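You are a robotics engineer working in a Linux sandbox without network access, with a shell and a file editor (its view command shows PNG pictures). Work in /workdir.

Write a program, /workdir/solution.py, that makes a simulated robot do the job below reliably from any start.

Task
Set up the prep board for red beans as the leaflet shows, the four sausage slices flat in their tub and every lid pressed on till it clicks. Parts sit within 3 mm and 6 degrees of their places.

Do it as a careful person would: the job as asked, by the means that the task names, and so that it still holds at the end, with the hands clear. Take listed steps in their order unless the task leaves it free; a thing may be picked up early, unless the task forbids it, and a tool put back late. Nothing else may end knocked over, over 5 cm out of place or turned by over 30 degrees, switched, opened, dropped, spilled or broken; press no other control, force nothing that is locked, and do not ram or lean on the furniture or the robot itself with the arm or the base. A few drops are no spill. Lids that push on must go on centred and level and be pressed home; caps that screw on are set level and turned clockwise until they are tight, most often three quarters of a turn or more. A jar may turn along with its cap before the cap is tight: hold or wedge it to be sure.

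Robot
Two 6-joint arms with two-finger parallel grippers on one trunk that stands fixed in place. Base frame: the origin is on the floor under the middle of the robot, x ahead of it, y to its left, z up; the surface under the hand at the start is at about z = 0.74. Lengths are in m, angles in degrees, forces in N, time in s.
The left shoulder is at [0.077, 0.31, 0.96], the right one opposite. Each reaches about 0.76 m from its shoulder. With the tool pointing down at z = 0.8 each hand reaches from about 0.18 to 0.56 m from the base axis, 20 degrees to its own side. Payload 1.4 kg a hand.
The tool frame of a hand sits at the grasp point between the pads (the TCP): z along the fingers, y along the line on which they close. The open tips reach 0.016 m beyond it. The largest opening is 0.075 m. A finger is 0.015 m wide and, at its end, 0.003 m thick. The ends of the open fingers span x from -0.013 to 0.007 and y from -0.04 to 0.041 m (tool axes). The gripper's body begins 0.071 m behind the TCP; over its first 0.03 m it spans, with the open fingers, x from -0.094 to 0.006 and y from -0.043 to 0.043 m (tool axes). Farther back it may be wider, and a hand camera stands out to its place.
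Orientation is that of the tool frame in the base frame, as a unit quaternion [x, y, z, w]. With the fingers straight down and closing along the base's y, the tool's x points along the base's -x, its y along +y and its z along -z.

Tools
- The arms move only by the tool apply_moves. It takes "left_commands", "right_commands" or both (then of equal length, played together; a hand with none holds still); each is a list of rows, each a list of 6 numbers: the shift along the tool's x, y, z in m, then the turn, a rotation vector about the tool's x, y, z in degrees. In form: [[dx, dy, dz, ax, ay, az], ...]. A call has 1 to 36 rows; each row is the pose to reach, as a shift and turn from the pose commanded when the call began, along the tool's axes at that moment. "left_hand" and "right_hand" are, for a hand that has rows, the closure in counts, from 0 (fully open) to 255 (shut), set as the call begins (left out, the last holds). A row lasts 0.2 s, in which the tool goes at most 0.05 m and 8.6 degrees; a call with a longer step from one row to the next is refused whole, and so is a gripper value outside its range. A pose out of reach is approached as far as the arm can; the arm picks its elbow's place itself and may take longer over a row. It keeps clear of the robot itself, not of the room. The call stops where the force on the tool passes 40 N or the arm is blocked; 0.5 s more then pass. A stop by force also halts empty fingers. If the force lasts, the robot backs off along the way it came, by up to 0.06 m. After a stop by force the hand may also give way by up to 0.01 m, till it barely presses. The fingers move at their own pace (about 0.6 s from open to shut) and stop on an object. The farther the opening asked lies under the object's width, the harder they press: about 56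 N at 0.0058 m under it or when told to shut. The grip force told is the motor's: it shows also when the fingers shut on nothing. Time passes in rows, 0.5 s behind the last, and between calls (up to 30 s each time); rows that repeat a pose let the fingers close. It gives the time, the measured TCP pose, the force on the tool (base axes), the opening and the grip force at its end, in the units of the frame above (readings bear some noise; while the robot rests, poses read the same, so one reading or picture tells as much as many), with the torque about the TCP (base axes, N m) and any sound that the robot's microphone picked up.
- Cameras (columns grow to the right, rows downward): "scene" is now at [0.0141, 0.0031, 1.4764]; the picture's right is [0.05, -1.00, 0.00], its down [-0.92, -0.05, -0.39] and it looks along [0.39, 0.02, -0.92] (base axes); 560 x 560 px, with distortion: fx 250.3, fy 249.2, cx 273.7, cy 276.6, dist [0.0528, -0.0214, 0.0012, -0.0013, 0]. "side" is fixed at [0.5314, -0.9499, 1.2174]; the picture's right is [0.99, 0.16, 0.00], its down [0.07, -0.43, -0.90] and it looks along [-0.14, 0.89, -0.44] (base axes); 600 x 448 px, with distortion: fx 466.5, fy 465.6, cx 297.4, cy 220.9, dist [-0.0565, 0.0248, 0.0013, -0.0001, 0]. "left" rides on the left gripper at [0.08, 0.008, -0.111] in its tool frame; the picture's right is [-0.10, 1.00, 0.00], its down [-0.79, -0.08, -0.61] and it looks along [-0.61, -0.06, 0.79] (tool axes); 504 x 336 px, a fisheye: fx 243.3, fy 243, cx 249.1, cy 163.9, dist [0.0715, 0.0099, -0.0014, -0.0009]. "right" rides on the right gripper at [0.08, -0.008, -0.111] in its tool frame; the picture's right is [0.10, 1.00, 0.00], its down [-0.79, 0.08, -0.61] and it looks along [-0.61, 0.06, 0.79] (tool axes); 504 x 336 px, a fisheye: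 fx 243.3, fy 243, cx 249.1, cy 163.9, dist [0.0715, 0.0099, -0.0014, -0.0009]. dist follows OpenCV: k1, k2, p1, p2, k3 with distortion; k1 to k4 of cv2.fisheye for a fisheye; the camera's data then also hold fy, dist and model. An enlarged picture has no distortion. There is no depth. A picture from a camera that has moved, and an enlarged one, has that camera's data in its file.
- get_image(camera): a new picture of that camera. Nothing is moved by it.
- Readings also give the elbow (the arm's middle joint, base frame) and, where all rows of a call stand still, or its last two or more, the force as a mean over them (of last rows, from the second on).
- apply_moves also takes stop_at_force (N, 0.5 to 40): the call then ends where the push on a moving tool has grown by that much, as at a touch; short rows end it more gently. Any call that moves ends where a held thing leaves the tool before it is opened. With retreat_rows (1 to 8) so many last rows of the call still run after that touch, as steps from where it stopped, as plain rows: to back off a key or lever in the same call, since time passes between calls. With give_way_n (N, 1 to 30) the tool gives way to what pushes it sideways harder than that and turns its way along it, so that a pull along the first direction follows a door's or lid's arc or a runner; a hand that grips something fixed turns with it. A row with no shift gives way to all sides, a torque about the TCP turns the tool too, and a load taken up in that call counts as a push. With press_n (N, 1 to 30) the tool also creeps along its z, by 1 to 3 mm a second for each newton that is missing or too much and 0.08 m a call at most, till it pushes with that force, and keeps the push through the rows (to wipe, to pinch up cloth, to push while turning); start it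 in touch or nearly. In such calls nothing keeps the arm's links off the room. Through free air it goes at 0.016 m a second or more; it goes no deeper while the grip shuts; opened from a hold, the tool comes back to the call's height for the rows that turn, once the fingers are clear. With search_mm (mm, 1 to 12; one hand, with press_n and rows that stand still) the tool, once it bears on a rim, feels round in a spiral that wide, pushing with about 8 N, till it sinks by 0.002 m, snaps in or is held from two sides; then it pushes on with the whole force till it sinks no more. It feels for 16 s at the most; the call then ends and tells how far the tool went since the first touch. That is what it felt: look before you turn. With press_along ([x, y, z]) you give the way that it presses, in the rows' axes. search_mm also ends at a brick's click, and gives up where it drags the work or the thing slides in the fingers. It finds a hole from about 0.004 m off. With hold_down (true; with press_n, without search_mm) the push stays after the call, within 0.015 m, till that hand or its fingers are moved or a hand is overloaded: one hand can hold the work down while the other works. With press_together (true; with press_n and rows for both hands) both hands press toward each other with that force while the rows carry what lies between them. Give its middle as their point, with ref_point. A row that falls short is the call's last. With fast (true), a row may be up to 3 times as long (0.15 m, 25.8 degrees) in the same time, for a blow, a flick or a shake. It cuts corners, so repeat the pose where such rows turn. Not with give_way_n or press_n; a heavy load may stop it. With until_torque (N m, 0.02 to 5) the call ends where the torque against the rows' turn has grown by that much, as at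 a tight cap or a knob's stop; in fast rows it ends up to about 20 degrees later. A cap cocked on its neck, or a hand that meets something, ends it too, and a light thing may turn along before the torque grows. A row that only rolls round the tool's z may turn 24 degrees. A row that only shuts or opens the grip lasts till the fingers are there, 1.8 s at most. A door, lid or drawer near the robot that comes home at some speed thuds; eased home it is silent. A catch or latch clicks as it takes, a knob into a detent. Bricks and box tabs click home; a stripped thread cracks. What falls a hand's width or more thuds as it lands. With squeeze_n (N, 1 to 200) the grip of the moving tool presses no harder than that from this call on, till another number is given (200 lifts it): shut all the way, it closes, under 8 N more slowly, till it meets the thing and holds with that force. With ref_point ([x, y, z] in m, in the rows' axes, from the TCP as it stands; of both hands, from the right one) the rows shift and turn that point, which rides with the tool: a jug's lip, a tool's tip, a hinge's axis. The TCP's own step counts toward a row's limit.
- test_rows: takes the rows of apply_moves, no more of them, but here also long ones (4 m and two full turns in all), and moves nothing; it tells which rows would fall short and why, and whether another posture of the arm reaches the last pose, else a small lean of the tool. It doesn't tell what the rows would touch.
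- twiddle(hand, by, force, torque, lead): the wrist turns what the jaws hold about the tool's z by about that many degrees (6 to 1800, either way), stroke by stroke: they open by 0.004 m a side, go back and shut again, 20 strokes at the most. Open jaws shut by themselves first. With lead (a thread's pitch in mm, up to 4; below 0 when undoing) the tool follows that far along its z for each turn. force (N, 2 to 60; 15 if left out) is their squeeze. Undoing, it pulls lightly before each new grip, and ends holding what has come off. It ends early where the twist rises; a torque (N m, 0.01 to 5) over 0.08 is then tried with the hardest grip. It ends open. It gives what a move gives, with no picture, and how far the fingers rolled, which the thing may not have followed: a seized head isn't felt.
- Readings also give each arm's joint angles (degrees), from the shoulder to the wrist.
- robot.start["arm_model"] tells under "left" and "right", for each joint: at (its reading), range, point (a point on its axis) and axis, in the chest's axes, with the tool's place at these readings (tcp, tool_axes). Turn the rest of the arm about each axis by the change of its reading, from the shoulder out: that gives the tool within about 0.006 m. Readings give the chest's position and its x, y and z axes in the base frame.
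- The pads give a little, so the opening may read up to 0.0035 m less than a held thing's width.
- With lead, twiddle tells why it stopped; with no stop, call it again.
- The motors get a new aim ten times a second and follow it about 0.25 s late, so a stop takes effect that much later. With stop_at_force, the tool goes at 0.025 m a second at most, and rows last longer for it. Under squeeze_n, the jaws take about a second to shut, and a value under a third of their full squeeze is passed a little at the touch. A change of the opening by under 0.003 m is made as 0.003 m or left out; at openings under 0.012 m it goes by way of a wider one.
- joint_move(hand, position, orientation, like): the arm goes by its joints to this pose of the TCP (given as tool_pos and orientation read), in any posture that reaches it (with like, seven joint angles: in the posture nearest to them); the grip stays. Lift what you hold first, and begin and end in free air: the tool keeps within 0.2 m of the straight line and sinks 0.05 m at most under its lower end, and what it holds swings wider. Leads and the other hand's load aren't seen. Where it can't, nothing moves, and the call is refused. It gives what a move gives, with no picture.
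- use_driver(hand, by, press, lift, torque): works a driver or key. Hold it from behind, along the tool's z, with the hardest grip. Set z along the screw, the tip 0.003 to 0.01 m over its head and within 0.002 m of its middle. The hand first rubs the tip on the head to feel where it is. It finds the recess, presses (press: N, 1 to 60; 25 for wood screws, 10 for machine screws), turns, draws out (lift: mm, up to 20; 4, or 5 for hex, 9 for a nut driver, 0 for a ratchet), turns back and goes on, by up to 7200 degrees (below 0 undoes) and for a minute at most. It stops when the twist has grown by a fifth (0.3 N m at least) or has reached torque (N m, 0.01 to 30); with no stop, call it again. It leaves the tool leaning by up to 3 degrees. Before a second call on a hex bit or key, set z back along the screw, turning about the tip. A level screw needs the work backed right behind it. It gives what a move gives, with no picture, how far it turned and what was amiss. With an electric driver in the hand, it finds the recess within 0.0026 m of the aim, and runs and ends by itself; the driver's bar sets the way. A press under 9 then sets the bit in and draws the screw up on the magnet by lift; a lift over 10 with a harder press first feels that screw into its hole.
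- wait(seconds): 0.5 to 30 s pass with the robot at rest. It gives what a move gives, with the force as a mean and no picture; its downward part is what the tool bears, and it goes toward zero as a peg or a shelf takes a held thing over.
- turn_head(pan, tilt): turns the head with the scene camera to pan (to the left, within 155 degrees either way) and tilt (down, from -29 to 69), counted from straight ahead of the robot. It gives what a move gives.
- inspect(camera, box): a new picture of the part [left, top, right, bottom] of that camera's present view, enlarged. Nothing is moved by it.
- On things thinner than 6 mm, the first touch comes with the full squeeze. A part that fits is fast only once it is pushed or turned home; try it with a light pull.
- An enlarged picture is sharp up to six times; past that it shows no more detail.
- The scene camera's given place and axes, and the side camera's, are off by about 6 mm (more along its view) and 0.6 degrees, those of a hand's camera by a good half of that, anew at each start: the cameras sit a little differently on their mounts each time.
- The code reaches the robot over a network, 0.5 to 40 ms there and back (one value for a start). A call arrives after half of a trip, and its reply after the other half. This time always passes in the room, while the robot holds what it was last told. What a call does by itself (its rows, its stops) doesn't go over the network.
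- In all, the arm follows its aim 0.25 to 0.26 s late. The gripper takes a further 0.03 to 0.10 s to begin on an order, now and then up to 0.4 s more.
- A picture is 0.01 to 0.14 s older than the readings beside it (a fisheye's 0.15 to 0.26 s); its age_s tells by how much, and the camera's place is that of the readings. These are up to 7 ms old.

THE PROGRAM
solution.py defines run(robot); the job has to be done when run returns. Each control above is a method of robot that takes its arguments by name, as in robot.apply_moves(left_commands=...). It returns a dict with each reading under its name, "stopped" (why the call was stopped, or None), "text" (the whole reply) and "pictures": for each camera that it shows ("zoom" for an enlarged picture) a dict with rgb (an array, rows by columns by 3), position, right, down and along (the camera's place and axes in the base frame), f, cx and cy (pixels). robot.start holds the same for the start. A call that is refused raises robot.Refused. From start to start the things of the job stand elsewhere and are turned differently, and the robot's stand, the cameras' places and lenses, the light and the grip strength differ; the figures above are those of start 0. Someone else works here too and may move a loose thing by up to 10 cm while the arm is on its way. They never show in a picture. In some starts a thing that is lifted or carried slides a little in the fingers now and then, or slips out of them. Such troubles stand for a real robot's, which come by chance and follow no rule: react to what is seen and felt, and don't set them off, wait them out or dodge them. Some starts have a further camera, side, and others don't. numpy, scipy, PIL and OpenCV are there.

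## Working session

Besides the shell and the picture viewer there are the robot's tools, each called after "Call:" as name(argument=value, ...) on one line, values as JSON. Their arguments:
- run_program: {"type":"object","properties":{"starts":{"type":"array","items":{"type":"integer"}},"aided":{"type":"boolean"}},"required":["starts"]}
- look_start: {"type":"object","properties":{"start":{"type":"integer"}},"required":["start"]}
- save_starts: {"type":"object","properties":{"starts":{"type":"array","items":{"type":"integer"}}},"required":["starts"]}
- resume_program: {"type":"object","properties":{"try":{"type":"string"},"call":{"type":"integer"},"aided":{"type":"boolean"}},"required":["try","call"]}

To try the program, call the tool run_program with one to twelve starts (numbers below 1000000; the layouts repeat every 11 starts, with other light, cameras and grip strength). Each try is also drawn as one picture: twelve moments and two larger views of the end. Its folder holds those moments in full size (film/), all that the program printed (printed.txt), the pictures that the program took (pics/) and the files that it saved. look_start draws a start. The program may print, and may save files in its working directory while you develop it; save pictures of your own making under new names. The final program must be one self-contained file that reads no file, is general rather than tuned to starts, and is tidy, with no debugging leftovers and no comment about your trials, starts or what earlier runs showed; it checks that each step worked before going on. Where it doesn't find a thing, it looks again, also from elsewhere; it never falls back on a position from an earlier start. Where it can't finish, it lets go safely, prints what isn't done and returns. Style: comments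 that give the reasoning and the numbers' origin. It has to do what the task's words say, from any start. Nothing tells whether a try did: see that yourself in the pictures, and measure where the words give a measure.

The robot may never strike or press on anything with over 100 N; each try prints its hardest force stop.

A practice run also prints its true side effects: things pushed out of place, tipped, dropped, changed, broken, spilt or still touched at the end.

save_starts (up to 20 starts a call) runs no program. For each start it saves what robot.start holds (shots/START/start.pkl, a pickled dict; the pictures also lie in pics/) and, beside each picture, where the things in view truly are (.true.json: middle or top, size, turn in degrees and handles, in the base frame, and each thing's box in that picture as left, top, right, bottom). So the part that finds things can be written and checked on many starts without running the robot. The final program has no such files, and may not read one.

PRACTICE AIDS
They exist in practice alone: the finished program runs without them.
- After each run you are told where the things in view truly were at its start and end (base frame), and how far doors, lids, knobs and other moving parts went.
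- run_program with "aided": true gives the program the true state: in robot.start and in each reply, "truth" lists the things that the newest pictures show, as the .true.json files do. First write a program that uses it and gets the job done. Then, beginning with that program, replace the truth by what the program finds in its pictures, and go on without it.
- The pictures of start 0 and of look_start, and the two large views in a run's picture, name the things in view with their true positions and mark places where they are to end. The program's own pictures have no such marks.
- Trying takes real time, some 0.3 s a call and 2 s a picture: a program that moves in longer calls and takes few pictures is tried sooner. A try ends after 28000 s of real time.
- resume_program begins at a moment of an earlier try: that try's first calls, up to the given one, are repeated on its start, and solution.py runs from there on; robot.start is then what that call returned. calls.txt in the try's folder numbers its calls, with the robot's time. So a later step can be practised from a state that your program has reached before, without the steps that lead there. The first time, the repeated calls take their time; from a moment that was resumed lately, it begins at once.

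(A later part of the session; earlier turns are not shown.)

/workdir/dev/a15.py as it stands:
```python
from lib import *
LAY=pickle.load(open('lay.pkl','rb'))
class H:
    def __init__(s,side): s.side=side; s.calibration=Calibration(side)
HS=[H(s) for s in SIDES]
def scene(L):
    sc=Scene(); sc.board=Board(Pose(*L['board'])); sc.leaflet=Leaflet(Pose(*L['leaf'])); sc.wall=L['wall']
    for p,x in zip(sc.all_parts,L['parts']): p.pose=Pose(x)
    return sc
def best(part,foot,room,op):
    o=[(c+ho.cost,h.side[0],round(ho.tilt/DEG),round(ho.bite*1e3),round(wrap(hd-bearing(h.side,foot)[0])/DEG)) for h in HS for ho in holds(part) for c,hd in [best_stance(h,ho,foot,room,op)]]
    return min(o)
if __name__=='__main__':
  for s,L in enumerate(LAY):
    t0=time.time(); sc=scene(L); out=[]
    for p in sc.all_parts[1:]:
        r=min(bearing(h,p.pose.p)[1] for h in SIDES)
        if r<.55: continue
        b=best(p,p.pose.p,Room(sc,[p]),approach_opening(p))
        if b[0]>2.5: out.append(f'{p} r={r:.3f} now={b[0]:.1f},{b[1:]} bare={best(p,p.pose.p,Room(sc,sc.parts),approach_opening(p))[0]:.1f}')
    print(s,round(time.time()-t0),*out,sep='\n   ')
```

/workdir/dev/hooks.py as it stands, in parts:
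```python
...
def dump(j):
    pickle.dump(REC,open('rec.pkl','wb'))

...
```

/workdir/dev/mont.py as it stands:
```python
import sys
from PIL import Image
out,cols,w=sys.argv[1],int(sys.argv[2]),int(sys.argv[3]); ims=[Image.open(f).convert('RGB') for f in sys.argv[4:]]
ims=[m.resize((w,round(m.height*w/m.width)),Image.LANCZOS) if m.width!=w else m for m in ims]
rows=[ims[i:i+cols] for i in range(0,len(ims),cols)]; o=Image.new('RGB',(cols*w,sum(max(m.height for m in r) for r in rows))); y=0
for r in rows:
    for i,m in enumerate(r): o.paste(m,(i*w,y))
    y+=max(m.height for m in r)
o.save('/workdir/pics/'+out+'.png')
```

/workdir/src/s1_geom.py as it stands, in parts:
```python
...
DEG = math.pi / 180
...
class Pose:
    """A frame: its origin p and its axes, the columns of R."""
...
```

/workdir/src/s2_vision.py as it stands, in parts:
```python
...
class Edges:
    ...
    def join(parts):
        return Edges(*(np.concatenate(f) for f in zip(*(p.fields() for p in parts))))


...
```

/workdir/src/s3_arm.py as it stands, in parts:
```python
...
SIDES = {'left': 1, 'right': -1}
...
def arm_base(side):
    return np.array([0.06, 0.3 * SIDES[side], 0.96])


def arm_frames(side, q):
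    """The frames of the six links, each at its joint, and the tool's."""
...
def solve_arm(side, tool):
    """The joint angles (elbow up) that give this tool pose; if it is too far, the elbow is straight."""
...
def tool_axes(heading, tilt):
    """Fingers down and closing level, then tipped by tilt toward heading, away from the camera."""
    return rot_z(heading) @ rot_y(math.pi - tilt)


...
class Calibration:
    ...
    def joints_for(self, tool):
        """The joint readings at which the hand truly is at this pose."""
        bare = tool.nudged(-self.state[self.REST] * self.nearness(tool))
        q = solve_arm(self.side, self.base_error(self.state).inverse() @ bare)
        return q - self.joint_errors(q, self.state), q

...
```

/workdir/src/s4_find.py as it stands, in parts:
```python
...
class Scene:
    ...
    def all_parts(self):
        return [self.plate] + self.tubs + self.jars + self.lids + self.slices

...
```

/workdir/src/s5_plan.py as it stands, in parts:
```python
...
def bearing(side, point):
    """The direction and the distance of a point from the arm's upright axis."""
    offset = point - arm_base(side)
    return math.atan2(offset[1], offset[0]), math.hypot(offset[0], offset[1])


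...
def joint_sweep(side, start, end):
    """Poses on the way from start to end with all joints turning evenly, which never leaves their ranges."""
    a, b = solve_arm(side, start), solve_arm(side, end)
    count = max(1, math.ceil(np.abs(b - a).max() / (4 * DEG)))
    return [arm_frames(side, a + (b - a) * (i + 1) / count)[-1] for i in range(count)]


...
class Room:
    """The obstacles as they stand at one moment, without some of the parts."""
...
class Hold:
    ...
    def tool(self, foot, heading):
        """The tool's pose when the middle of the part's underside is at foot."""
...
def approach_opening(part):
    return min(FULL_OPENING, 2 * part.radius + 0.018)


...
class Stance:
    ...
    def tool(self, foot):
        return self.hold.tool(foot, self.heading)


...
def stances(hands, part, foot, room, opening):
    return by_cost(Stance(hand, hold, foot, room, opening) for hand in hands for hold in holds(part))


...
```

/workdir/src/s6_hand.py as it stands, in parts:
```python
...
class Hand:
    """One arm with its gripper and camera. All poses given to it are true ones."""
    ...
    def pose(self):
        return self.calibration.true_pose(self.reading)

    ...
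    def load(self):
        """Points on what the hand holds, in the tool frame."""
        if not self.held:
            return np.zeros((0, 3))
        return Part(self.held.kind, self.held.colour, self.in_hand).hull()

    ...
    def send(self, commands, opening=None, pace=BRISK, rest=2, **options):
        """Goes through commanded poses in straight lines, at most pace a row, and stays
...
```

```bash
cd /workdir/dev; python3 mont.py m1 3 500 ../runs/015_start7/v0784.jpg ../runs/015_start7/v0786.jpg ../runs/015_start7/v0788.jpg ../runs/015_start7/v0790.jpg ../runs/015_start7/v0797.jpg ../runs/015_start7/v0799.jpg; grep -n "brown" ../runs/015_start7/log.txt | head -40 | cut -c1-220; ls ../runs/015_start7 | grep -v '^v0' 
```

```text
839:[748] TAKE brown jar left tilt 0 bite 0 rel 50 at [0.5173 0.2123 0.74  ] r=0.466 cost 0.1
842:[751]   view (0.74, 200) corr [-0.6, 0.7, 0.9, 0.2, 0.2, 0.1] {'brown jar': 0.83}
843:[751]    target brown jar | est-true [-2.4, 1.2, -0.0] tilt 0
845:[753]   view (0.7, 109) corr [0.8, 0.3, -0.3, -0.1, 0.2, -0.0] {'brown jar': 0.76}
846:[753]    target brown jar | est-true [-2.5, 1.3, -0.0] tilt 0
854:[759]   held brown jar 0.47 change [-0.0, -0.7, 0.3, -0.0, -0.2, -0.0] lean 0.7 foot [0.3024 0.0654 0.8282] | est-true [0.1, -2.7, -1.8] tilt 1
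857:[761]   held brown jar 0.18 change [0.0, 0.0, 0.0, 0.0, 0.0, 0.0] lean 0.3 foot [0.3014 0.0657 0.7715] | est-true [0.2, -2.2, -2.5] tilt 0
863:[765]   held brown jar 0.78 change [-1.4, 0.1, 0.8, 0.0, -0.3, 0.0] lean 0.1 foot [0.3001 0.1583 0.8295] | est-true [1.2, -2.3, -2.5] tilt 0
870:[774] TAKE brown jar left tilt 0 bite 0 rel -20 at [0.3001 0.1605 0.74  ] r=0.278 cost 0.1
872:[776]   view (0.72, 167) corr [0.3, 0.3, 0.2, -0.0, -0.1, 0.1] {'yellow jar': 0.41, 'brown jar': 0.58}
873:[776]    target brown jar | est-true [-1.0, -1.6, -0.0] tilt 0
875:[778]   view (0.65, 128) corr [-0.6, -0.6, 0.2, 0.1, 0.1, -0.0] {'brown jar': 0.43}
876:[778]    target brown jar | est-true [-1.2, -0.8, -0.0] tilt 0
884:[784]   held brown jar 0.5 change [0.1, -0.6, 0.7, -0.0, -0.4, 0.0] lean 0.7 foot [0.3036 0.0656 0.8298] | est-true [-0.1, -2.1, -1.2] tilt 0
887:[786]   held brown jar 0.56 change [8.4, -1.1, -2.5, -0.0, 13.0, 0.0] lean 12.8 foot [0.2935 0.0642 0.7734] | est-true [-2.7, -3.1, 0.7] tilt 1
890:[788]   held brown jar 0.58 change [4.4, 0.2, -3.8, 0.0, 1.9, -0.0] lean 2.6 foot [0.292  0.0638 0.7724] | est-true [-7.0, -3.6, 2.4] tilt 12
893:[790]   held brown jar 0.24 change [0.0, 0.0, 0.0, 0.0, 0.0, 0.0] lean 0.7 foot [0.2992 0.0651 0.7719] | est-true [-6.9, -3.5, 2.9] tilt 14
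901:[797]   held brown jar 0.36 change [0.2, -0.9, 0.4, -0.0, -0.0, 0.0] lean 0.2 foot [0.3027 0.0635 0.8316] | est-true [-6.9, -4.8, 1.6] tilt 14
904:[799]   held brown jar 0.18 change [0.0, 0.0, 0.0, 0.0, 0.0, 0.0] lean 0.3 foot [0.3021 0.0638 0.7736] | est-true [-7.3, -4.7, 1.6] tilt 14
910:[803]   held brown jar 0.22 change [0.0, 0.0, 0.0, 0.0, 0.0, 0.0] lean 0.5 foot [0.304  0.1601 0.8316] | est-true [-6.3, 2.8, 2.6] tilt 14
918:[813] TAKE brown jar left tilt 0 bite 0 rel -20 at [0.3148 0.1473 0.74  ] r=0.297 cost 0.2
920:[815]   view (0.72, 195) corr [0.6, 0.3, 0.3, -0.0, 0.0, 0.0] {'brown jar': 0.46}
921:[815]    target brown jar | est-true [-0.2, -1.2, -0.0] tilt 0
924:[818]   view (0.61, 149) corr [-0.0, -0.0, -0.2, -0.0, 0.1, -0.1] {'yellow jar': 0.41, 'brown jar': 0.38}
925:[818]    target brown jar | est-true [-0.7, -1.3, -0.0] tilt 0
933:[824]   held brown jar 0.46 change [-0.0, -0.8, 0.7, 0.0, -0.4, 0.0] lean 0.5 foot [0.3036 0.0674 0.8301] | est-true [0.1, -2.8, -0.9] tilt 1
936:[826]   held brown jar 0.16 change [0.0, 0.0, 0.0, 0.0, 0.0, 0.0] lean 0.4 foot [0.3017 0.0666 0.7713] | est-true [-0.6, -2.5, -1.7] tilt 1
942:[830]   held brown jar 0.79 change [-1.2, 0.0, 0.8, -0.0, -0.4, 0.0] lean 0.2 foot [0.3006 0.1589 0.8286] | est-true [0.9, -1.9, -1.4] tilt 1
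949:[839] TAKE brown jar left tilt 0 bite 0 rel -20 at [0.3007 0.1599 0.74  ] r=0.279 cost 0.1
951:[841]   view (0.69, 159) corr [-0.0, 0.2, 0.0, 0.0, -0.1, 0.1] {'yellow jar': 0.37, 'brown jar': 0.53}
952:[841]    target brown jar | est-true [-0.4, -1.9, -0.0] tilt 0
954:[843]   view (0.58, 114) corr [-0.6, -0.7, 0.6, 0.1, 0.1, -0.1] {'yellow jar': 0.36, 'brown jar': 0.32}
955:[843]    target brown jar | est-true [-0.1, -1.1, -0.0] tilt 0
964:[850]   held brown jar 0.48 change [0.4, -0.7, 0.7, -0.1, -0.4, -0.0] lean 0.7 foot [0.3023 0.0657 0.8303] | est-true [0.7, -2.0, -1.7] tilt 1
967:[852]   held brown jar 0.7 change [8.0, 0.1, -3.5, 0.2, 9.3, -0.0] lean 9.2 foot [0.2931 0.0643 0.7759] | est-true [-3.6, -2.1, 0.5] tilt 1
970:[854]   held brown jar 0.62 change [3.5, -0.8, -2.5, 0.0, 3.2, -0.0] lean 4.1 foot [0.2933 0.0645 0.7719] | est-true [-6.2, -3.3, 2.8] tilt 8
973:[856]   held brown jar 0.2 change [0.0, 0.0, 0.0, 0.0, 0.0, 0.0] lean 0.5 foot [0.3005 0.0665 0.772 ] | est-true [-5.7, -3.8, 2.0] tilt 12
979:[860]   held brown jar 0.33 change [0.0, 0.0, 0.0, 0.0, 0.0, 0.0] lean 0.5 foot [0.3023 0.1585 0.8318] | est-true [-4.8, 2.7, 2.8] tilt 12
986:[869] TAKE brown jar left tilt 0 bite 0 rel -20 at [0.3111 0.1523 0.74  ] r=0.291 cost 0.2
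988:[871]   view (0.73, 190) corr [0.4, 0.7, -0.6, -0.1, -0.1, 0.0] {'brown jar': 0.47}
calls.txt
film
film.png
log.txt
pics
printed.txt
rec.pkl
solution.py
views.pkl
```

View /workdir/pics/m1.png

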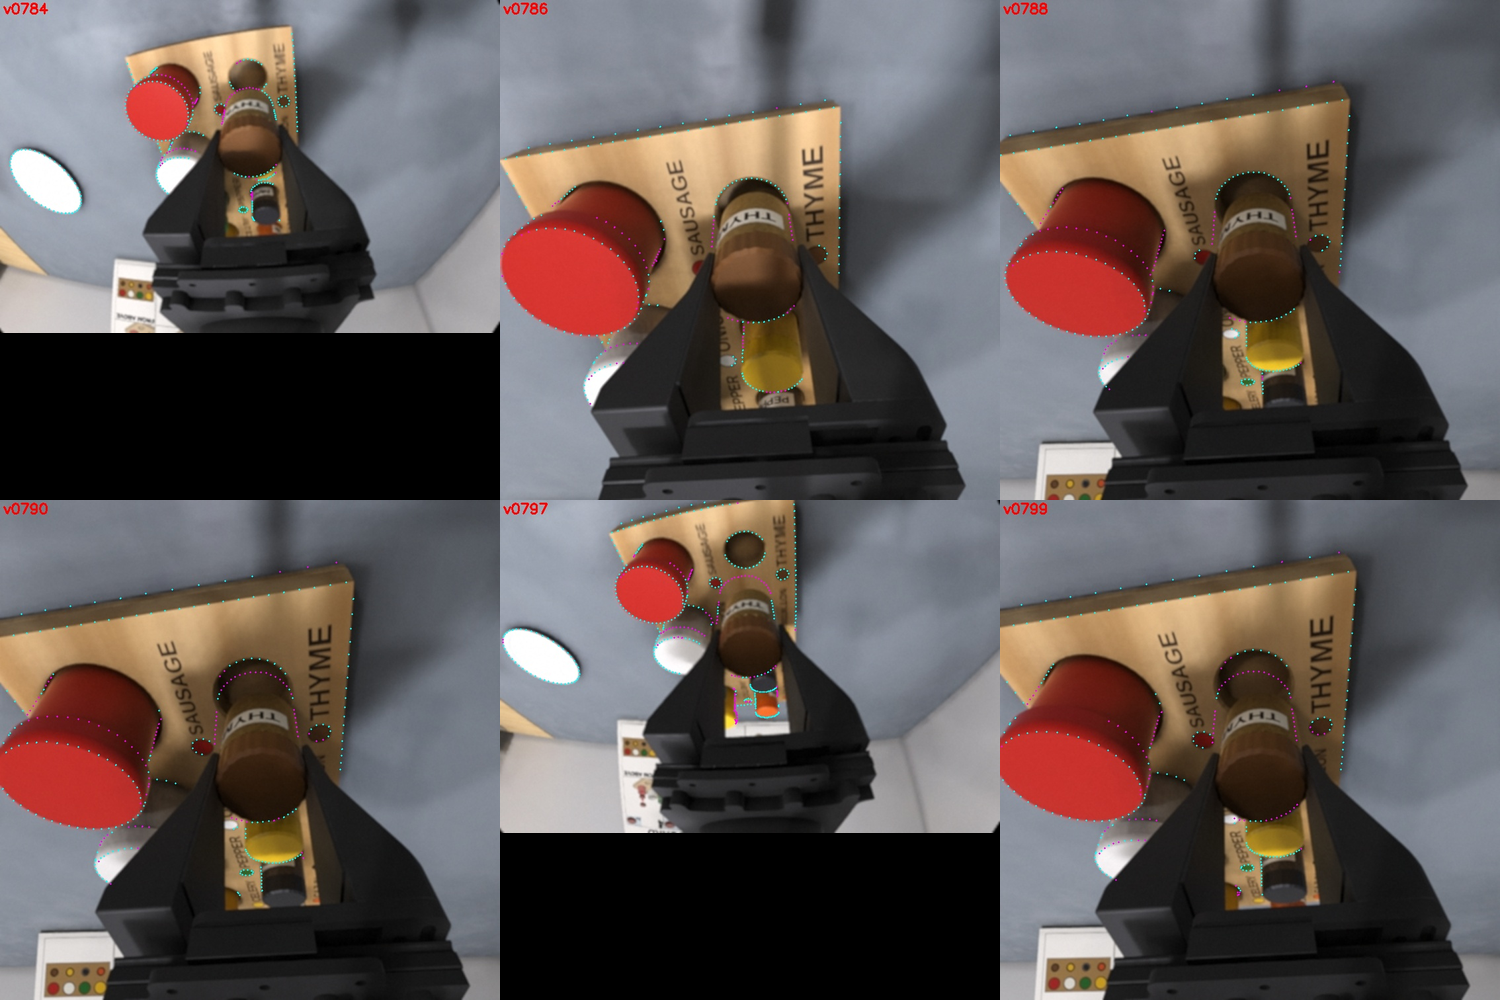

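View /workdir/start0/pics/000_scene.png

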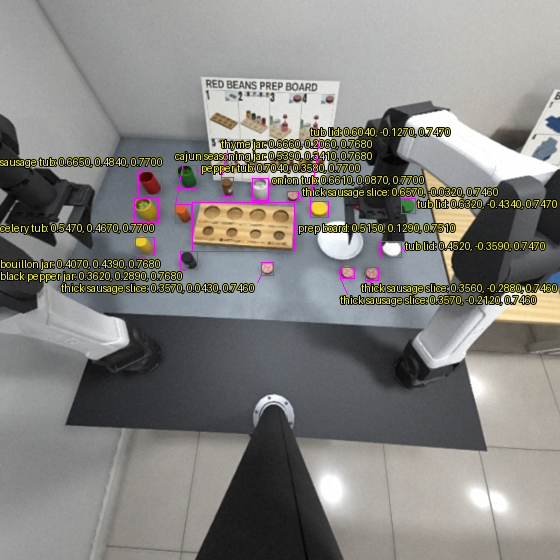

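```bash
cd /workdir/runs/015_start3; awk -F'[][]' '$2>=432 && $2<=456' log.txt | cut -c1-230
```

```text
[433] SURVEY 17 missing []
[433] TAKE green lid right tilt 49 bite 2 rel 0 at [ 0.7475 -0.3916  0.74  ] r=0.694 cost 1.5
[434]   r send n=17 t=708.4 {'pace': 0.035, 'rest': 5} op=0.075 z=0.8493 err=[-0.2, -1.3, 1.8, -0.1, -0.3, -0.1] F=[-3.1, 0.6, 0.0] w=0.0748 g=0.1 
[435]   view None corr [-0.0, -0.0, -0.0, -0.0, 0.0, -0.0] 
[435]    target green lid | est-true [-3.5, 3.0, -0.0] tilt 0
[436]   r send n=0 t=709.5  op=None z=0.8515 err=[0.9, -1.3, 4.1, -0.2, -0.7, -0.1] F=[-3.5, 0.7, 0.2] w=0.0748 g=0.1 
[437]   view (0.86, 37) corr [-1.4, 0.9, 0.3, 0.1, 0.2, 0.0] {'green lid': 0.87}
[437]    target green lid | est-true [2.7, -4.1, -0.0] tilt 0
[438]   r send n=1 t=712.2 {'pace': 0.01, 'rest': 3} op=None z=0.7822 err=[-0.5, -0.5, 0.5, 0.1, 0.1, -0.5] F=[-1.6, 0.4, 0.3] w=0.0748 g=0.1 
[439]   view (0.76, 57) corr [-0.1, 0.1, -1.2, -0.0, -0.0, -0.0] {'green lid': 0.76}
[439]    target green lid | est-true [3.7, -4.2, -0.0] tilt 0
[440]   r send n=1 t=713.5 {'pace': 0.01} op=None z=0.7749 err=[2.1, -0.8, 1.4, 0.0, -0.6, -0.4] F=[-3.3, 0.6, 0.7] w=0.0748 g=0.1 
[441]   r send n=1 t=714.6 {'pace': 0.01} op=None z=0.7670 err=[-2.8, -0.1, -6.8, 0.2, 0.7, -0.4] F=[3.5, -0.1, -1.2] w=0.0748 g=0.0 
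[442]   r send n=1 t=715.7 {'pace': 0.01} op=None z=0.7777 err=[1.9, -0.2, 4.2, 0.1, -0.6, -0.3] F=[-3.6, 0.7, 0.9] w=0.0748 g=0.1 
[443]   r send n=1 t=716.8 {'pace': 0.01} op=None z=0.7676 err=[-1.5, 0.5, -6.2, 0.2, 0.4, -0.4] F=[2.6, -0.6, -0.8] w=0.0748 g=0.0 
[444]   r send n=1 t=718.3 {'pace': 0.005, 'stop_at_force': 8} op=None z=0.7623 err=[-0.4, 0.3, 2.6, 0.1, 0.1, -0.4] F=[-3.3, 0.5, 0.7] w=0.0748 g=0.1 
[445]   r send n=1 t=719.6 {'pace': 0.005, 'stop_at_force': 8} op=None z=0.7568 err=[0.0, -0.5, -2.9, 0.1, 0.1, -0.4] F=[-7.7, 1.4, 1.2] w=0.0748 g=0.0 stopped in row 3 (right hand): the force on the tool changed by as much as was
[446]   r send n=0 t=721.5 {'rest': 7, 'squeeze_n': 15} op=0 z=0.7530 err=[-1.2, -1.2, -6.7, -0.1, 0.0, -0.6] F=[-4.1, 0.5, 2.6] w=0.0592 g=13.7 stopped in row 2 (right hand): the force on the tool passed its limit at 40 N (the re
[446] PUT_ON right tilt 49 bite 2 rel -20 at [0.4034 0.0314 0.802 ] r=0.477 cost 2.6
[447]   r send n=5 t=723.2 {'pace': 0.035, 'rest': 0} op=None z=0.8413 err=[-0.4, -1.0, -5.9, -0.1, -0.7, -0.4] F=[1.6, -0.1, -0.3] w=0.0592 g=13.9 
[448]   r send n=20 t=728.8 {'pace': 0.035, 'rest': 5} op=None z=0.8380 err=[4.4, 1.4, -9.8, -0.5, -0.4, -0.4] F=[0.8, 1.3, -0.7] w=0.0592 g=14.2 
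[449]   view (0.89, 560) corr [-1.2, -3.2, -0.6, 0.4, -0.2, 0.3] {'green tub': 0.92}
[449]    target green tub | est-true [0.2, 0.9, -0.4] tilt 0
[449]   held green lid 0.88 change [-0.6, 0.2, 11.9, 0.1, 5.5, -0.1] lean 5.1 foot [0.4149 0.0341 0.818 ] | est-true [3.7, 1.3, -3.1] tilt 1
[450]   r send n=1 t=730.5 {'pace': 0.01, 'rest': 3} op=None z=0.8289 err=[5.0, 2.6, -7.2, 0.0, -0.5, -0.7] F=[0.1, 0.1, 0.9] w=0.0592 g=13.6 
[451]   r send n=1 t=731.8 {'pace': 0.01, 'rest': 3} op=None z=0.8303 err=[2.2, 2.1, -5.8, -0.0, -0.5, -0.6] F=[1.2, 0.8, -0.9] w=0.0592 g=13.8 
[452]   r send n=1 t=733.1 {'pace': 0.01, 'rest': 3} op=None z=0.8339 err=[1.1, 1.1, -2.2, 0.1, -0.7, -0.5] F=[0.6, 1.0, -1.0] w=0.0592 g=13.9 
[453]   view (0.86, 319) corr [0.0, -0.5, -0.2, -0.0, 0.0, -0.2] {'green tub': 0.8}
[453]    target green tub | est-true [1.4, 1.2, -0.2] tilt 0
[453]   held green lid 0.79 change [-0.2, 0.0, -0.1, 0.1, 0.0, -0.1] lean 0.8 foot [0.4072 0.0326 0.8153] | est-true [4.4, 1.6, -2.7] tilt 5
[454]   r send n=1 t=734.7 {'pace': 0.003} op=None z=0.8307 err=[0.3, -1.0, 0.5, -0.2, -0.7, -0.7] F=[-0.1, -0.1, 0.9] w=0.0592 g=13.7 
[455]   r send n=1 t=735.8 {'pace': 0.003} op=None z=0.8308 err=[-0.0, -0.7, 0.6, -0.2, -0.7, -0.7] F=[-0.4, -0.3, 0.5] w=0.0592 g=13.3 
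[456]   r send n=1 t=736.9 {'pace': 0.003} op=None z=0.8294 err=[-0.5, 0.5, -0.8, -0.2, -0.6, -0.4] F=[-0.8, -0.9, 0.3] w=0.0592 g=13.8 
```

```bash
cd /workdir/runs/015_start7; grep -n "send" log.txt | awk -F'[][]' '$2>=14 && $2<=75' | cut -c1-170; cat printed.txt | head -30
```

```text
10:[15]   r send n=9 t=26.1 {'pace': 0.035, 'rest': 5} op=None z=0.9013 err=[-0.8, -0.5, 1.3, -0.1, 0.0, -0.7] F=[0.4, 0.0, 0.4] w=0.0751 g=0.0 
13:[18]   r send n=13 t=30.6 {'pace': 0.035, 'rest': 5} op=None z=1.3099 err=[1.3, -0.4, -0.1, -0.5, -0.2, 0.2] F=[0.3, -0.1, 0.8] w=0.0751 g=0.0 
14:[19]   l send n=13 t=35.0 {'pace': 0.035, 'rest': 5} op=None z=0.9313 err=[-0.1, -1.0, 1.3, -0.2, -0.1, -0.0] F=[-1.6, 0.8, -0.6] w=0.0751 g=0.0 
17:[22]   l send n=8 t=38.5 {'pace': 0.035, 'rest': 5} op=None z=0.9017 err=[-0.3, -1.6, 1.8, -0.1, -0.3, -0.3] F=[-2.1, 1.1, -0.3] w=0.0751 g=0.1 
20:[25]   l send n=9 t=42.2 {'pace': 0.035, 'rest': 5} op=None z=0.9012 err=[1.6, 0.8, 1.3, 0.2, -0.1, 0.5] F=[-1.1, 0.3, -0.0] w=0.0751 g=0.0 
24:[28]   l send n=6 t=46.3 {'pace': 0.035, 'rest': 5} op=0.072 z=0.8511 err=[2.3, -0.5, 2.6, 0.0, -0.5, -0.7] F=[-2.6, 0.2, 0.1] w=0.0722 g=0.1 
27:[30]   l send n=1 t=48.3 {'pace': 0.01, 'rest': 3} op=None z=0.8305 err=[-0.1, -0.4, 1.9, -0.0, -0.3, -0.5] F=[-2.4, 0.0, 0.3] w=0.0722 g=0.0 
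30:[32]   l send n=1 t=49.7 {'pace': 0.01} op=None z=0.8205 err=[-0.6, 0.4, -0.2, -0.1, -0.1, -0.5] F=[-0.3, 0.0, 0.3] w=0.0722 g=0.1 
31:[33]   l send n=1 t=51.6 {'pace': 0.005, 'stop_at_force': 8} op=None z=0.7978 err=[-0.2, -0.1, 1.2, -0.1, -0.1, -0.4] F=[-2.0, 0.4, 0.7] w=0.0722 g=0.0 
32:[34]   l send n=0 t=55.0 {'rest': 7, 'squeeze_n': 15} op=0 z=0.7970 err=[0.4, 0.3, -0.4, 0.1, -0.2, -0.1] F=[0.0, -0.0, 0.7] w=0.0525 g=16.0 
34:[35]   l send n=5 t=56.7 {'pace': 0.035, 'rest': 0} op=None z=0.8884 err=[1.0, 0.7, -0.6, 0.0, 0.0, 0.0] F=[-4.1, -0.3, -0.9] w=0.0525 g=15.8 
35:[36]   l send n=8 t=59.8 {'pace': 0.035, 'rest': 5} op=None z=0.8832 err=[-3.0, 0.8, -5.9, 0.3, 0.7, -0.5] F=[1.5, -1.1, -1.0] w=0.0525 g=14.9 
38:[38]   l send n=1 t=62.5 {'pace': 0.01, 'rest': 3} op=None z=0.8274 err=[-2.4, -0.1, -1.3, 0.7, 0.6, -0.3] F=[0.0, 0.1, -0.1] w=0.0525 g=15.4 
39:[39]   l send n=1 t=63.8 {'pace': 0.01, 'rest': 3} op=None z=0.8262 err=[-1.3, -0.3, -2.5, 0.7, 0.7, -0.2] F=[-1.8, 1.2, -0.2] w=0.0525 g=15.4 
42:[41]   l send n=1 t=65.4 {'pace': 0.003} op=None z=0.8208 err=[0.2, 1.4, -1.4, 0.4, 0.6, -0.2] F=[-1.4, 0.7, -0.1] w=0.0525 g=16.1 
43:[42]   l send n=1 t=66.5 {'pace': 0.003} op=None z=0.8227 err=[1.3, -0.3, 0.5, 0.3, 0.3, -0.4] F=[-1.6, 0.9, -0.6] w=0.0525 g=15.5 
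44:[43]   l send n=1 t=67.7 {'pace': 0.003} op=None z=0.8228 err=[1.4, -0.8, 0.6, 0.3, 0.3, -0.5] F=[-1.8, 1.0, -0.5] w=0.0525 g=16.0 
45:[44]   l send n=1 t=68.8 {'pace': 0.003} op=None z=0.8214 err=[0.5, -0.7, -0.8, 0.3, 0.4, -0.5] F=[-0.3, 0.5, -0.5] w=0.0525 g=15.9 
46:[45]   l send n=1 t=71.1 {'pace': 0.003, 'stop_at_force': 8} op=None z=0.8034 err=[1.4, -0.0, 0.7, 0.2, 0.3, -0.3] F=[-0.3, -0.3, 0.2] w=0.0525 g=15.4 
47:[46]   l send n=0 t=72.7 {'rest': 4} op=0.063 z=0.8035 err=[1.0, -0.8, 0.8, 0.3, 0.1, -0.0] F=[0.2, -0.1, 0.5] w=0.0625 g=0.1 
49:[47]   l send n=5 t=75.7 {'pace': 0.035, 'rest': 0} op=None z=0.8464 err=[2.6, -0.9, -2.2, -0.1, 0.1, -0.1] F=[-0.6, -0.1, -1.3] w=0.0625 g=0.0 
50:[48]   l send n=13 t=79.9 {'pace': 0.035, 'rest': 5} op=0.072 z=0.8489 err=[3.7, 0.6, 0.9, 0.0, 0.0, -0.1] F=[1.8, 0.3, -0.4] w=0.0718 g=0.1 
53:[50]   l send n=1 t=81.9 {'pace': 0.01, 'rest': 3} op=None z=0.8304 err=[2.4, 0.1, 2.4, -0.1, 0.2, -0.1] F=[-0.1, -0.0, 0.4] w=0.0718 g=0.0 
56:[52]   l send n=1 t=83.3 {'pace': 0.01} op=None z=0.8211 err=[1.0, 0.1, 1.1, -0.1, 0.1, -0.1] F=[0.0, 0.5, 0.4] w=0.0718 g=0.2 
57:[53]   l send n=1 t=85.2 {'pace': 0.005, 'stop_at_force': 8} op=None z=0.7962 err=[0.1, 0.2, 0.2, -0.1, 0.0, 0.0] F=[-0.3, -0.2, 0.5] w=0.0718 g=0.0 
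58:[54]   l send n=0 t=88.5 {'rest': 7, 'squeeze_n': 15} op=0 z=0.7960 err=[0.1, -0.4, -0.1, -0.1, 0.1, -0.2] F=[0.2, 0.3, 1.2] w=0.0533 g=12.6 
60:[55]   l send n=5 t=90.3 {'pace': 0.035, 'rest': 0} op=None z=0.8852 err=[0.8, -0.3, -2.8, -0.0, 0.1, 0.1] F=[0.6, 0.4, -0.6] w=0.0533 g=12.9 
61:[56]   l send n=24 t=96.6 {'pace': 0.035, 'rest': 5} op=None z=0.8867 err=[-0.3, -1.8, -1.3, -0.2, 0.0, 0.3] F=[-1.1, 0.5, -0.4] w=0.0533 g=12.7 
64:[58]   l send n=1 t=99.3 {'pace': 0.01, 'rest': 3} op=None z=0.8280 err=[0.0, 0.9, -1.0, 0.1, -0.3, 0.1] F=[0.6, -0.7, -0.2] w=0.0533 g=12.2 
67:[60]   l send n=1 t=100.9 {'pace': 0.003} op=None z=0.8235 err=[0.1, -0.9, 0.9, -0.0, -0.1, -0.0] F=[-0.0, -0.3, 0.2] w=0.0533 g=12.5 
68:[61]   l send n=1 t=102.1 {'pace': 0.003} op=None z=0.8206 err=[-1.2, 0.9, -2.0, 0.1, 0.2, -0.0] F=[1.2, -1.4, -0.5] w=0.0533 g=12.3 
69:[62]   l send n=1 t=103.2 {'pace': 0.003} op=None z=0.8231 err=[1.1, -1.1, 0.6, -0.2, -0.3, -0.1] F=[-2.3, 1.6, -0.4] w=0.0533 g=12.8 
70:[63]   l send n=1 t=104.3 {'pace': 0.003} op=None z=0.8222 err=[0.3, -0.2, -0.4, 0.1, -0.0, -0.1] F=[0.9, -0.6, -0.4] w=0.0533 g=12.5 
71:[64]   l send n=1 t=106.7 {'pace': 0.003, 'stop_at_force': 8} op=None z=0.8041 err=[-1.2, 0.2, 1.0, 0.0, 0.2, -0.0] F=[-1.2, 0.6, -0.2] w=0.0533 g=12.7 
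72:[65]   l send n=0 t=108.2 {'rest': 4} op=0.063 z=0.8043 err=[-0.2, -1.3, 1.2, -0.1, 0.1, -0.0] F=[-1.9, 1.6, 0.1] w=0.0633 g=0.1 
74:[66]   l send n=5 t=111.5 {'pace': 0.035, 'rest': 0} op=None z=0.8450 err=[-0.1, -0.9, -3.3, 0.2, 0.2, -0.1] F=[-0.1, -0.8, -0.9] w=0.0633 g=0.0 
75:[67]   l send n=27 t=118.4 {'pace': 0.035, 'rest': 5} op=None z=1.3097 err=[-0.4, -1.1, -0.3, 0.5, 0.4, -0.2] F=[0.5, -0.1, 1.5] w=0.0633 g=0.1 
76:[68]   r send n=15 t=123.0 {'pace': 0.035, 'rest': 5} op=0.072 z=0.8518 err=[-0.6, 0.5, 2.3, 0.0, -0.1, 0.1] F=[-2.3, -0.8, -0.5] w=0.0722 g=0.0 
79:[70]   r send n=1 t=125.0 {'pace': 0.01, 'rest': 3} op=None z=0.8317 err=[-0.8, 0.4, 2.3, 0.1, -0.0, 0.3] F=[-0.6, -0.2, 0.6] w=0.0722 g=0.2 
82:[72]   r send n=1 t=126.4 {'pace': 0.01} op=None z=0.8229 err=[-0.3, 0.5, 1.5, 0.1, 0.1, 0.3] F=[-0.4, -0.2, 0.6] w=0.0722 g=0.1 
83:[73]   r send n=1 t=128.3 {'pace': 0.005, 'stop_at_force': 8} op=None z=0.7980 err=[0.4, -0.5, 0.6, 0.1, 0.1, 0.2] F=[0.0, -0.3, 0.9] w=0.0722 g=0.1 
84:[74]   r send n=0 t=131.7 {'rest': 7, 'squeeze_n': 15} op=0 z=0.7958 err=[0.6, -0.4, -2.1, 0.1, 0.1, 0.2] F=[-0.3, -0.1, 0.7] w=0.0525 g=15.7 
86:[75]   r send n=5 t=133.4 {'pace': 0.035, 'rest': 0} op=None z=0.8826 err=[-0.8, 0.6, -5.1, -0.2, 0.5, -0.0] F=[0.1, -0.3, -2.0] w=0.0525 g=15.7 
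Trouble: the red tub is not where it was.
Trouble: the yellow lid has not clicked.
Trouble: the yellow lid has not clicked.
Trouble: the yellow lid has not clicked.
Trouble: the yellow lid has not clicked.
Trouble: the yellow lid has not clicked.
Trouble: the green lid has not clicked.
Trouble: the green lid has not clicked.
Trouble: the green lid has not clicked.
Trouble: the green lid has not clicked.
Trouble: the green lid has not clicked.
Trouble: the white lid has not clicked.
Trouble: the white lid has not clicked.
Trouble: the white lid has not clicked.
Trouble: the white lid has not clicked.
Trouble: the white lid has not clicked.
Trouble: the red lid has not clicked.
Trouble: the red lid has not clicked.
Trouble: the red lid has not clicked.
Trouble: the red lid has not clicked.
Trouble: the red lid has not clicked.
Trouble: the brown jar is not seen in the fingers.
Trouble: the brown jar is not seen in the fingers.
Trouble: the brown jar is not seen in the fingers.
Trouble: the brown jar is not seen in the fingers.
Trouble: the brown jar does not go into its recess.
Not done: the brown jar.
Not done: the yellow lid.
Not done: the green lid.
Not done: the white lid.
```

```bash
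cd /workdir/dev; cat mk.sh; cat > x5.py <<'EOF'
import pickle
def run(robot):
    h=Hand(robot,'right'); out=[]
    for name,(r,z,tilt) in dict(near=(.45,.90,5),far=(.685,.84,49)).items():
        P=Pose(arm_base('right')*(1,1,0)+(r,0,z),tool_axes(0,tilt*DEG))
        h.send(joint_sweep('right',h.command,P),rest=4)
        q0=solve_arm('right',P)
        def rec(tag,q): out.append((name,tag,h.reply['time'],q.copy(),solve_arm('right',h.reading),np.array(h.reply['right_joint angles']),h.force.copy(),h.reading.p.copy()))
        for k in range(5): h.send([],rest=1); rec('wait',q0)
        for j,st in enumerate((.08,.08,.1,.25,.25)):
            for s in list(range(1,6))+list(range(4,-6,-1))+list(range(-4,1)):
                q=q0.copy(); q[j]+=s*st*DEG
                h.send([arm_frames('right',q)[-1]],rest=2); rec(j,q)
        for k in range(5): h.send([],rest=5); rec('wait',q0)
    pickle.dump(out,open('out.pkl','wb'))
EOF
./mk.sh ../src/s[1-6]*.py x5.py
```

```text
#!/bin/bash
cd /workdir/dev && cat "$@" > ../solution.py
```

Call:
run_program(starts=[3])

```text
start 3: the program ran to its end; ended at 252 s after 222 calls; force stops 1, the hardest at 40 N; side effects: none; picture: runs/016_start3/film.png
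truly, at the start (base frame, m): prep board middle [0.449, -0.002, 0.751], turned 6.0 degrees; celery tub middle [0.694, 0.233, 0.77], turned 101.0 degrees; pepper tub middle [0.363, 0.323, 0.77], turned 133.0 degrees; onion tub middle [0.664, 0.383, 0.77], turned 155.0 degrees; sausage tub middle [0.462, 0.158, 0.77], turned -29.0 degrees; cajun seasoning jar middle [0.511, 0.308, 0.768], turned 41.0 degrees; black pepper jar middle [0.692, 0.145, 0.768], turned -93.0 degrees; bouillon jar middle [0.459, 0.495, 0.768], turned -171.0 degrees; thyme jar middle [0.364, 0.194, 0.768], turned 41.0 degrees; thick sausage slice middle [0.553, -0.261, 0.75], turned -85.0 degrees; thick sausage slice middle [0.585, -0.352, 0.746], turned -8.0 degrees; thick sausage slice middle [0.39, -0.283, 0.746], turned -80.0 degrees; thick sausage slice middle [0.673, -0.024, 0.746], turned -40.0 degrees; tub lid middle [0.674, -0.238, 0.747], turned 115.0 degrees; tub lid middle [0.751, -0.393, 0.747], turned 78.0 degrees; tub lid middle [0.444, -0.392, 0.747], turned 35.0 degrees
truly, at the end (base frame, m): prep board middle [0.449, -0.002, 0.751], turned 6.0 degrees; celery tub middle [0.694, 0.233, 0.77], turned 101.0 degrees; pepper tub middle [0.363, 0.323, 0.77], turned 133.0 degrees; onion tub middle [0.664, 0.383, 0.77], turned 155.0 degrees; sausage tub middle [0.462, 0.158, 0.77], turned -29.0 degrees; cajun seasoning jar middle [0.511, 0.308, 0.768], turned 41.0 degrees; black pepper jar middle [0.692, 0.145, 0.768], turned -93.0 degrees; bouillon jar middle [0.459, 0.495, 0.768], turned -171.0 degrees; thyme jar middle [0.364, 0.194, 0.768], turned 41.0 degrees; thick sausage slice middle [0.553, -0.261, 0.75], turned -85.0 degrees; thick sausage slice middle [0.585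, -0.352, 0.746], turned -8.0 degrees; thick sausage slice middle [0.39, -0.283, 0.746], turned -80.0 degrees; thick sausage slice middle [0.673, -0.024, 0.746], turned -40.0 degrees; tub lid middle [0.674, -0.238, 0.747], turned 115.0 degrees; tub lid middle [0.751, -0.393, 0.747], turned 78.0 degrees; tub lid middle [0.444, -0.392, 0.747], turned 35.0 degrees
```

```bash
cd /workdir/dev; grep -i -n "stop" ../runs/016_start3/calls.txt | head -5 | cut -c1-300; cat > a20.py <<'EOF'
from lib import *
import matplotlib
EOF
python3 -c "import matplotlib" 2>&1; cat > a20.py <<'EOF'
from lib import *
o=pickle.load(open(sys.argv[1],'rb'))
for name in('near','far'):
    q0=[r for r in o if r[0]==name][0][3]
    for tag in('wait',0,1,2,3,4):
        R=[r for r in o if r[0]==name and r[1]==tag]
        if tag=='wait':
            for r in R[::2]: print(name,'wait',r[2],np.round((r[4]-r[3])/DEG,2),r[6])
            continue
        print(name,tag,'cmd ',' '.join(f'{(r[3]-q0)[tag]/DEG:5.2f}' for r in R))
        print(name,tag,'err ',' '.join(f'{(r[4]-r[3])[tag]/DEG:5.2f}' for r in R))
EOF
python3 a20.py ../runs/016_start3/out.pkl
```

```text
Traceback (most recent call last):
  File "<string>", line 1, in <module>
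    import matplotlib
ModuleNotFoundError: No module named 'matplotlib'
near wait 3.9 [-0.06 -0.34  0.21 -0.14 -0.1   0.4 ] [-2.59 -0.13 -0.31]
near wait 5.3 [-0.06 -0.31  0.14 -0.11 -0.1   0.4 ] [-2.57 -0.15 -0.16]
near wait 6.7 [-0.06 -0.31  0.14 -0.11 -0.1   0.4 ] [-2.24 -0.18 -0.42]
near wait 121.0 [-0.09 -0.15  0.44 -0.22 -0.23  0.15] [1.21 0.03 0.16]
near wait 124.0 [-0.09 -0.15  0.44 -0.22 -0.23  0.15] [ 0.81 -0.12  0.19]
near 0 cmd   0.08  0.16  0.24  0.32  0.40  0.32  0.24  0.16  0.08  0.00 -0.08 -0.16 -0.24 -0.32 -0.40 -0.32 -0.24 -0.16 -0.08  0.00
near 0 err  -0.09 -0.05  0.01 -0.07 -0.15 -0.08  0.02  0.04  0.02  0.10  0.03  0.06  0.07  0.05  0.07  0.01  0.06 -0.02 -0.10 -0.09
near 1 cmd   0.08  0.16  0.24  0.32  0.40  0.32  0.24  0.16  0.08  0.00 -0.08 -0.16 -0.24 -0.32 -0.40 -0.32 -0.24 -0.16 -0.08  0.00
near 1 err  -0.08 -0.16 -0.11 -0.19 -0.18 -0.10 -0.00  0.12  0.26  0.40  0.26  0.35  0.43 -0.02  0.21 -0.04 -0.12 -0.41 -0.49 -0.53
near 2 cmd   0.10  0.20  0.30  0.40  0.50  0.40  0.30  0.20  0.10  0.00 -0.10 -0.20 -0.30 -0.40 -0.50 -0.40 -0.30 -0.20 -0.10  0.00
near 2 err   0.58 -0.05 -0.15 -0.25 -0.15  0.02  0.12 -0.04  0.02 -0.09  0.10 -0.50 -0.52 -0.42 -0.49  0.08  0.01 -0.02 -0.03 -0.12
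near 3 cmd   0.25  0.50  0.75  1.00  1.25  1.00  0.75  0.50  0.25  0.00 -0.25 -0.50 -0.75 -1.00 -1.25 -1.00 -0.75 -0.50 -0.25  0.00
near 3 err  -0.07 -0.02 -0.00 -0.28 -0.36 -0.13  0.03 -0.10  0.01  0.05  0.25  0.39 -0.01 -0.14 -0.22 -0.16 -0.41 -0.54 -0.82 -0.44
near 4 cmd   0.25  0.50  0.75  1.00  1.25  1.00  0.75  0.50  0.25  0.00 -0.25 -0.50 -0.75 -1.00 -1.25 -1.00 -0.75 -0.50 -0.25  0.00
near 4 err  -0.24 -0.26 -0.28 -0.31 -0.56 -0.31 -0.06  0.07  0.10  0.35  0.37  0.39  0.42  0.43  0.46  0.20 -0.05 -0.30 -0.20 -0.23
far wait 130.3 [-0.01 -4.74 15.21 -5.05  0.04  0.1 ] [ 3.6   0.02 -0.48]
far wait 131.7 [ 0.03 -5.13 16.33 -5.63  0.17  0.08] [ 3.85  0.29 -0.48]
far wait 133.2 [ 0.03 -5.13 16.33 -5.63  0.17  0.08] [ 3.36 -0.07 -0.64]
far wait 247.8 [ -0.11  -2.93  14.43 -11.94  -0.55   0.02] [-2.16  0.3   0.45]
far wait 250.8 [ -0.11  -2.84  14.24 -11.83  -0.55   0.02] [-1.83  0.27  0.27]
far 0 cmd   0.08  0.16  0.24  0.32  0.40  0.32  0.24  0.16  0.08  0.00 -0.08 -0.16 -0.24 -0.32 -0.40 -0.32 -0.24 -0.16 -0.08  0.00
far 0 err  -0.08 -0.00 -0.07  0.01  0.02  0.02  0.02 -0.02  0.06 -0.06 -0.04 -0.02 -0.07  0.00 -0.10 -0.08 -0.03 -0.07 -0.02 -0.07
far 1 cmd   0.08  0.16  0.24  0.32  0.40  0.32  0.24  0.16  0.08  0.00 -0.08 -0.16 -0.24 -0.32 -0.40 -0.32 -0.24 -0.16 -0.08  0.00
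far 1 err  -2.86 -3.07 -1.24 -1.01 -1.66 -1.59 -1.86 -1.73 -1.65 -1.09 -1.72 -2.21 -1.86 -2.17 -2.09 -2.29 -2.37 -2.40 -2.94 -2.26
far 2 cmd   0.10  0.20  0.30  0.40  0.50  0.40  0.30  0.20  0.10  0.00 -0.10 -0.20 -0.30 -0.40 -0.50 -0.40 -0.30 -0.20 -0.10  0.00
far 2 err  13.66 13.23 13.81 14.23 13.94 14.04 13.82 13.92 12.89 14.92 15.04 12.75 12.59 12.67 14.94 14.18 15.82 14.60 15.71 15.64
far 3 cmd   0.25  0.50  0.75  1.00  1.25  1.00  0.75  0.50  0.25  0.00 -0.25 -0.50 -0.75 -1.00 -1.25 -1.00 -0.75 -0.50 -0.25  0.00
far 3 err  -12.10 -12.19 -11.72 -9.96 -10.29 -10.48 -11.79 -11.25 -11.82 -10.88 -10.97 -10.75 -12.05 -11.28 -11.66 -11.29 -12.04 -11.55 -11.54 -11.77
far 4 cmd   0.25  0.50  0.75  1.00  1.25  1.00  0.75  0.50  0.25  0.00 -0.25 -0.50 -0.75 -1.00 -1.25 -1.00 -0.75 -0.50 -0.25  0.00
far 4 err  -0.32  0.03 -0.21 -0.50 -0.14 -0.00  0.26 -0.03  0.29 -0.04  0.24 -0.02  0.28  0.43  0.06 -0.16 -0.30  0.02 -0.25 -0.55
```

```bash
cd /workdir/runs/015_start3; grep -n "stopped in" log.txt | sed 's/.*stopped in/stopped in/' | cut -c1-400 | sort | uniq -c | head; python3 - <<'EOF'
import pickle,numpy as np
R=pickle.load(open('rec.pkl','rb'))
for r in R:
    if 434<=r[0]<=447: print(r[0],r[8],r[7])
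EOF
sed -n '1,3p;110,114p' ../016_start3/calls.txt | cut -c1-250; cd /workdir/dev; cat a16.py | head -40
```

```text
      1 stopped in row 2 (right hand): the force on the tool passed its limit at 40 N (the readings are from after the stop); the commanded pose is now the measured one
      1 stopped in row 3 (right hand): the force on the tool changed by as much as was asked; the commanded pose now lies on the row's line, as far along as the tool got
434 [-7.4, 71.8, 0.0, 32.6, 22.4, 90.4, 1.4] [0.01, -0.02, 0.0]
438 [-8.0, 81.2, 0.0, 28.8, 17.2, 90.1, 1.3] [0.0, 0.0, 0.01]
440 [-8.0, 83.6, 0.0, 25.7, 17.2, 90.1, 1.3] [0.0, 0.01, 0.0]
441 [-8.0, 83.3, 0.0, 27.4, 17.2, 90.1, 1.3] [0.0, 0.03, -0.03]
442 [-8.0, 83.2, 0.0, 25.9, 17.4, 90.1, 1.3] [-0.02, -0.02, 0.0]
443 [-8.0, 84.0, 0.0, 25.8, 17.9, 90.1, 1.3] [-0.01, 0.02, -0.03]
444 [-8.0, 84.7, 0.0, 25.8, 16.7, 90.1, 1.3] [0.02, 0.03, 0.0]
445 [-8.0, 85.7, 0.0, 25.1, 16.4, 90.2, 1.3] [-0.09, 0.05, -0.07]
447 [-8.1, 75.4, 0.0, 27.2, 23.9, 90.7, 1.4] [-0.02, 0.0, 0.02]
1 3.1 s apply_moves
2 3.9 s apply_moves
3 4.6 s apply_moves
110 124.0 s apply_moves
111 125.5 s apply_moves
112 129.6 s apply_moves
113 130.3 s apply_moves
114 131.0 s apply_moves
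from a15 import *
def desc(st): return f"{st.hand.side[0]}{round(st.hold.tilt/DEG)}/{round(wrap(st.heading-bearing(st.hand.side,st.foot)[0])/DEG)}"
def sim(sc):
    out=[]
    def do(p,goal,host=None):
        t=str(p)[:1]+p.kind[0].upper()+':'
        for k in range(4):
            m=plan_move(HS,sc,p,goal,host)
            if not m: t+='FAIL'; p.pose=Pose(goal); break
            t+=desc(m[0])+'>'+desc(m[1]).split('/')[1]+' '; p.pose=Pose(m[1].foot)
            if m[1].foot is goal: break
        out.append(t)
    for p in sc.tubs: do(p,sc.board.seat(p))
    for p in sc.slices: do(p,sc.tubs[3].top-UP*.003,sc.tubs[3]); p.pose=Pose(sc.tubs[3].pose.p)
    for p,t in zip(sc.lids,sc.tubs): do(p,t.top-UP*.012,t)
    for p in sc.jars: do(p,sc.board.seat(p))
    return out
if __name__=='__main__':
  for s,L in enumerate(LAY):
    if s%2!=int(sys.argv[1]): continue
    t0=time.time(); o=sim(scene(L)); print(s,round(time.time()-t0),'|'.join(o),flush=True)
```

```bash
cd /workdir/dev; cat a15.py; cat > a21.py <<'EOF'
from a15 import *
def elbow(st): return st.hand.calibration.joints_for(st.tool(st.foot))[0][2]/DEG
for s,L in enumerate(LAY):
    sc=scene(L); t=''
    for p in sc.all_parts[1:]:
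        o=stances(HS,p,p.pose.p,Room(sc,[p]),approach_opening(p))
        if not o: t+=f' | {p}: NONE r={min(bearing(d,p.pose.p)[1] for d in SIDES):.3f}'; continue
        if elbow(o[0])<42 or o[0].cost>2: t+=f' | {p}: t{o[0].hold.tilt/DEG:.0f} b{o[0].hold.bite*1e3:.0f} e{elbow(o[0]):.0f} (max {max(map(elbow,o)):.0f}) r={bearing(o[0].hand.side,p.pose.p)[1]:.3f} c{o[0].cost:.1f}'
    print(s,t,flush=True)
EOF
python3 a21.py
```

```text
from lib import *
LAY=pickle.load(open('lay.pkl','rb'))
class H:
    def __init__(s,side): s.side=side; s.calibration=Calibration(side)
HS=[H(s) for s in SIDES]
def scene(L):
    sc=Scene(); sc.board=Board(Pose(*L['board'])); sc.leaflet=Leaflet(Pose(*L['leaf'])); sc.wall=L['wall']
    for p,x in zip(sc.all_parts,L['parts']): p.pose=Pose(x)
    return sc
def best(part,foot,room,op):
    o=[(c+ho.cost,h.side[0],round(ho.tilt/DEG),round(ho.bite*1e3),round(wrap(hd-bearing(h.side,foot)[0])/DEG)) for h in HS for ho in holds(part) for c,hd in [best_stance(h,ho,foot,room,op)]]
    return min(o)
if __name__=='__main__':
  for s,L in enumerate(LAY):
    t0=time.time(); sc=scene(L); out=[]
    for p in sc.all_parts[1:]:
        r=min(bearing(h,p.pose.p)[1] for h in SIDES)
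        if r<.55: continue
        b=best(p,p.pose.p,Room(sc,[p]),approach_opening(p))
        if b[0]>2.5: out.append(f'{p} r={r:.3f} now={b[0]:.1f},{b[1:]} bare={best(p,p.pose.p,Room(sc,sc.parts),approach_opening(p))[0]:.1f}')
    print(s,round(time.time()-t0),*out,sep='\n   ')
0 
1  | white lid: NONE r=0.729
2  | black jar: t58 b3 e41 (max 64) r=0.707 c2.0 | green lid: t55 b2 e36 (max 43) r=0.702 c2.4
3  | green lid: t52 b2 e34 (max 49) r=0.694 c1.9
4  | white lid: t52 b2 e38 (max 52) r=0.693 c1.8
5  | yellow jar: t55 b2 e42 (max 68) r=0.697 c1.9
6 
7  | green lid: t49 b2 e41 (max 60) r=0.678 c1.5
8  | yellow tub: t61 b3 e41 (max 58) r=0.719 c2.1
9  | red lid: NONE r=0.743 | sausage slice: t55 b2 e37 (max 44) r=0.701 c2.3
10  | orange jar: t58 b3 e39 (max 63) r=0.709 c2.2
```

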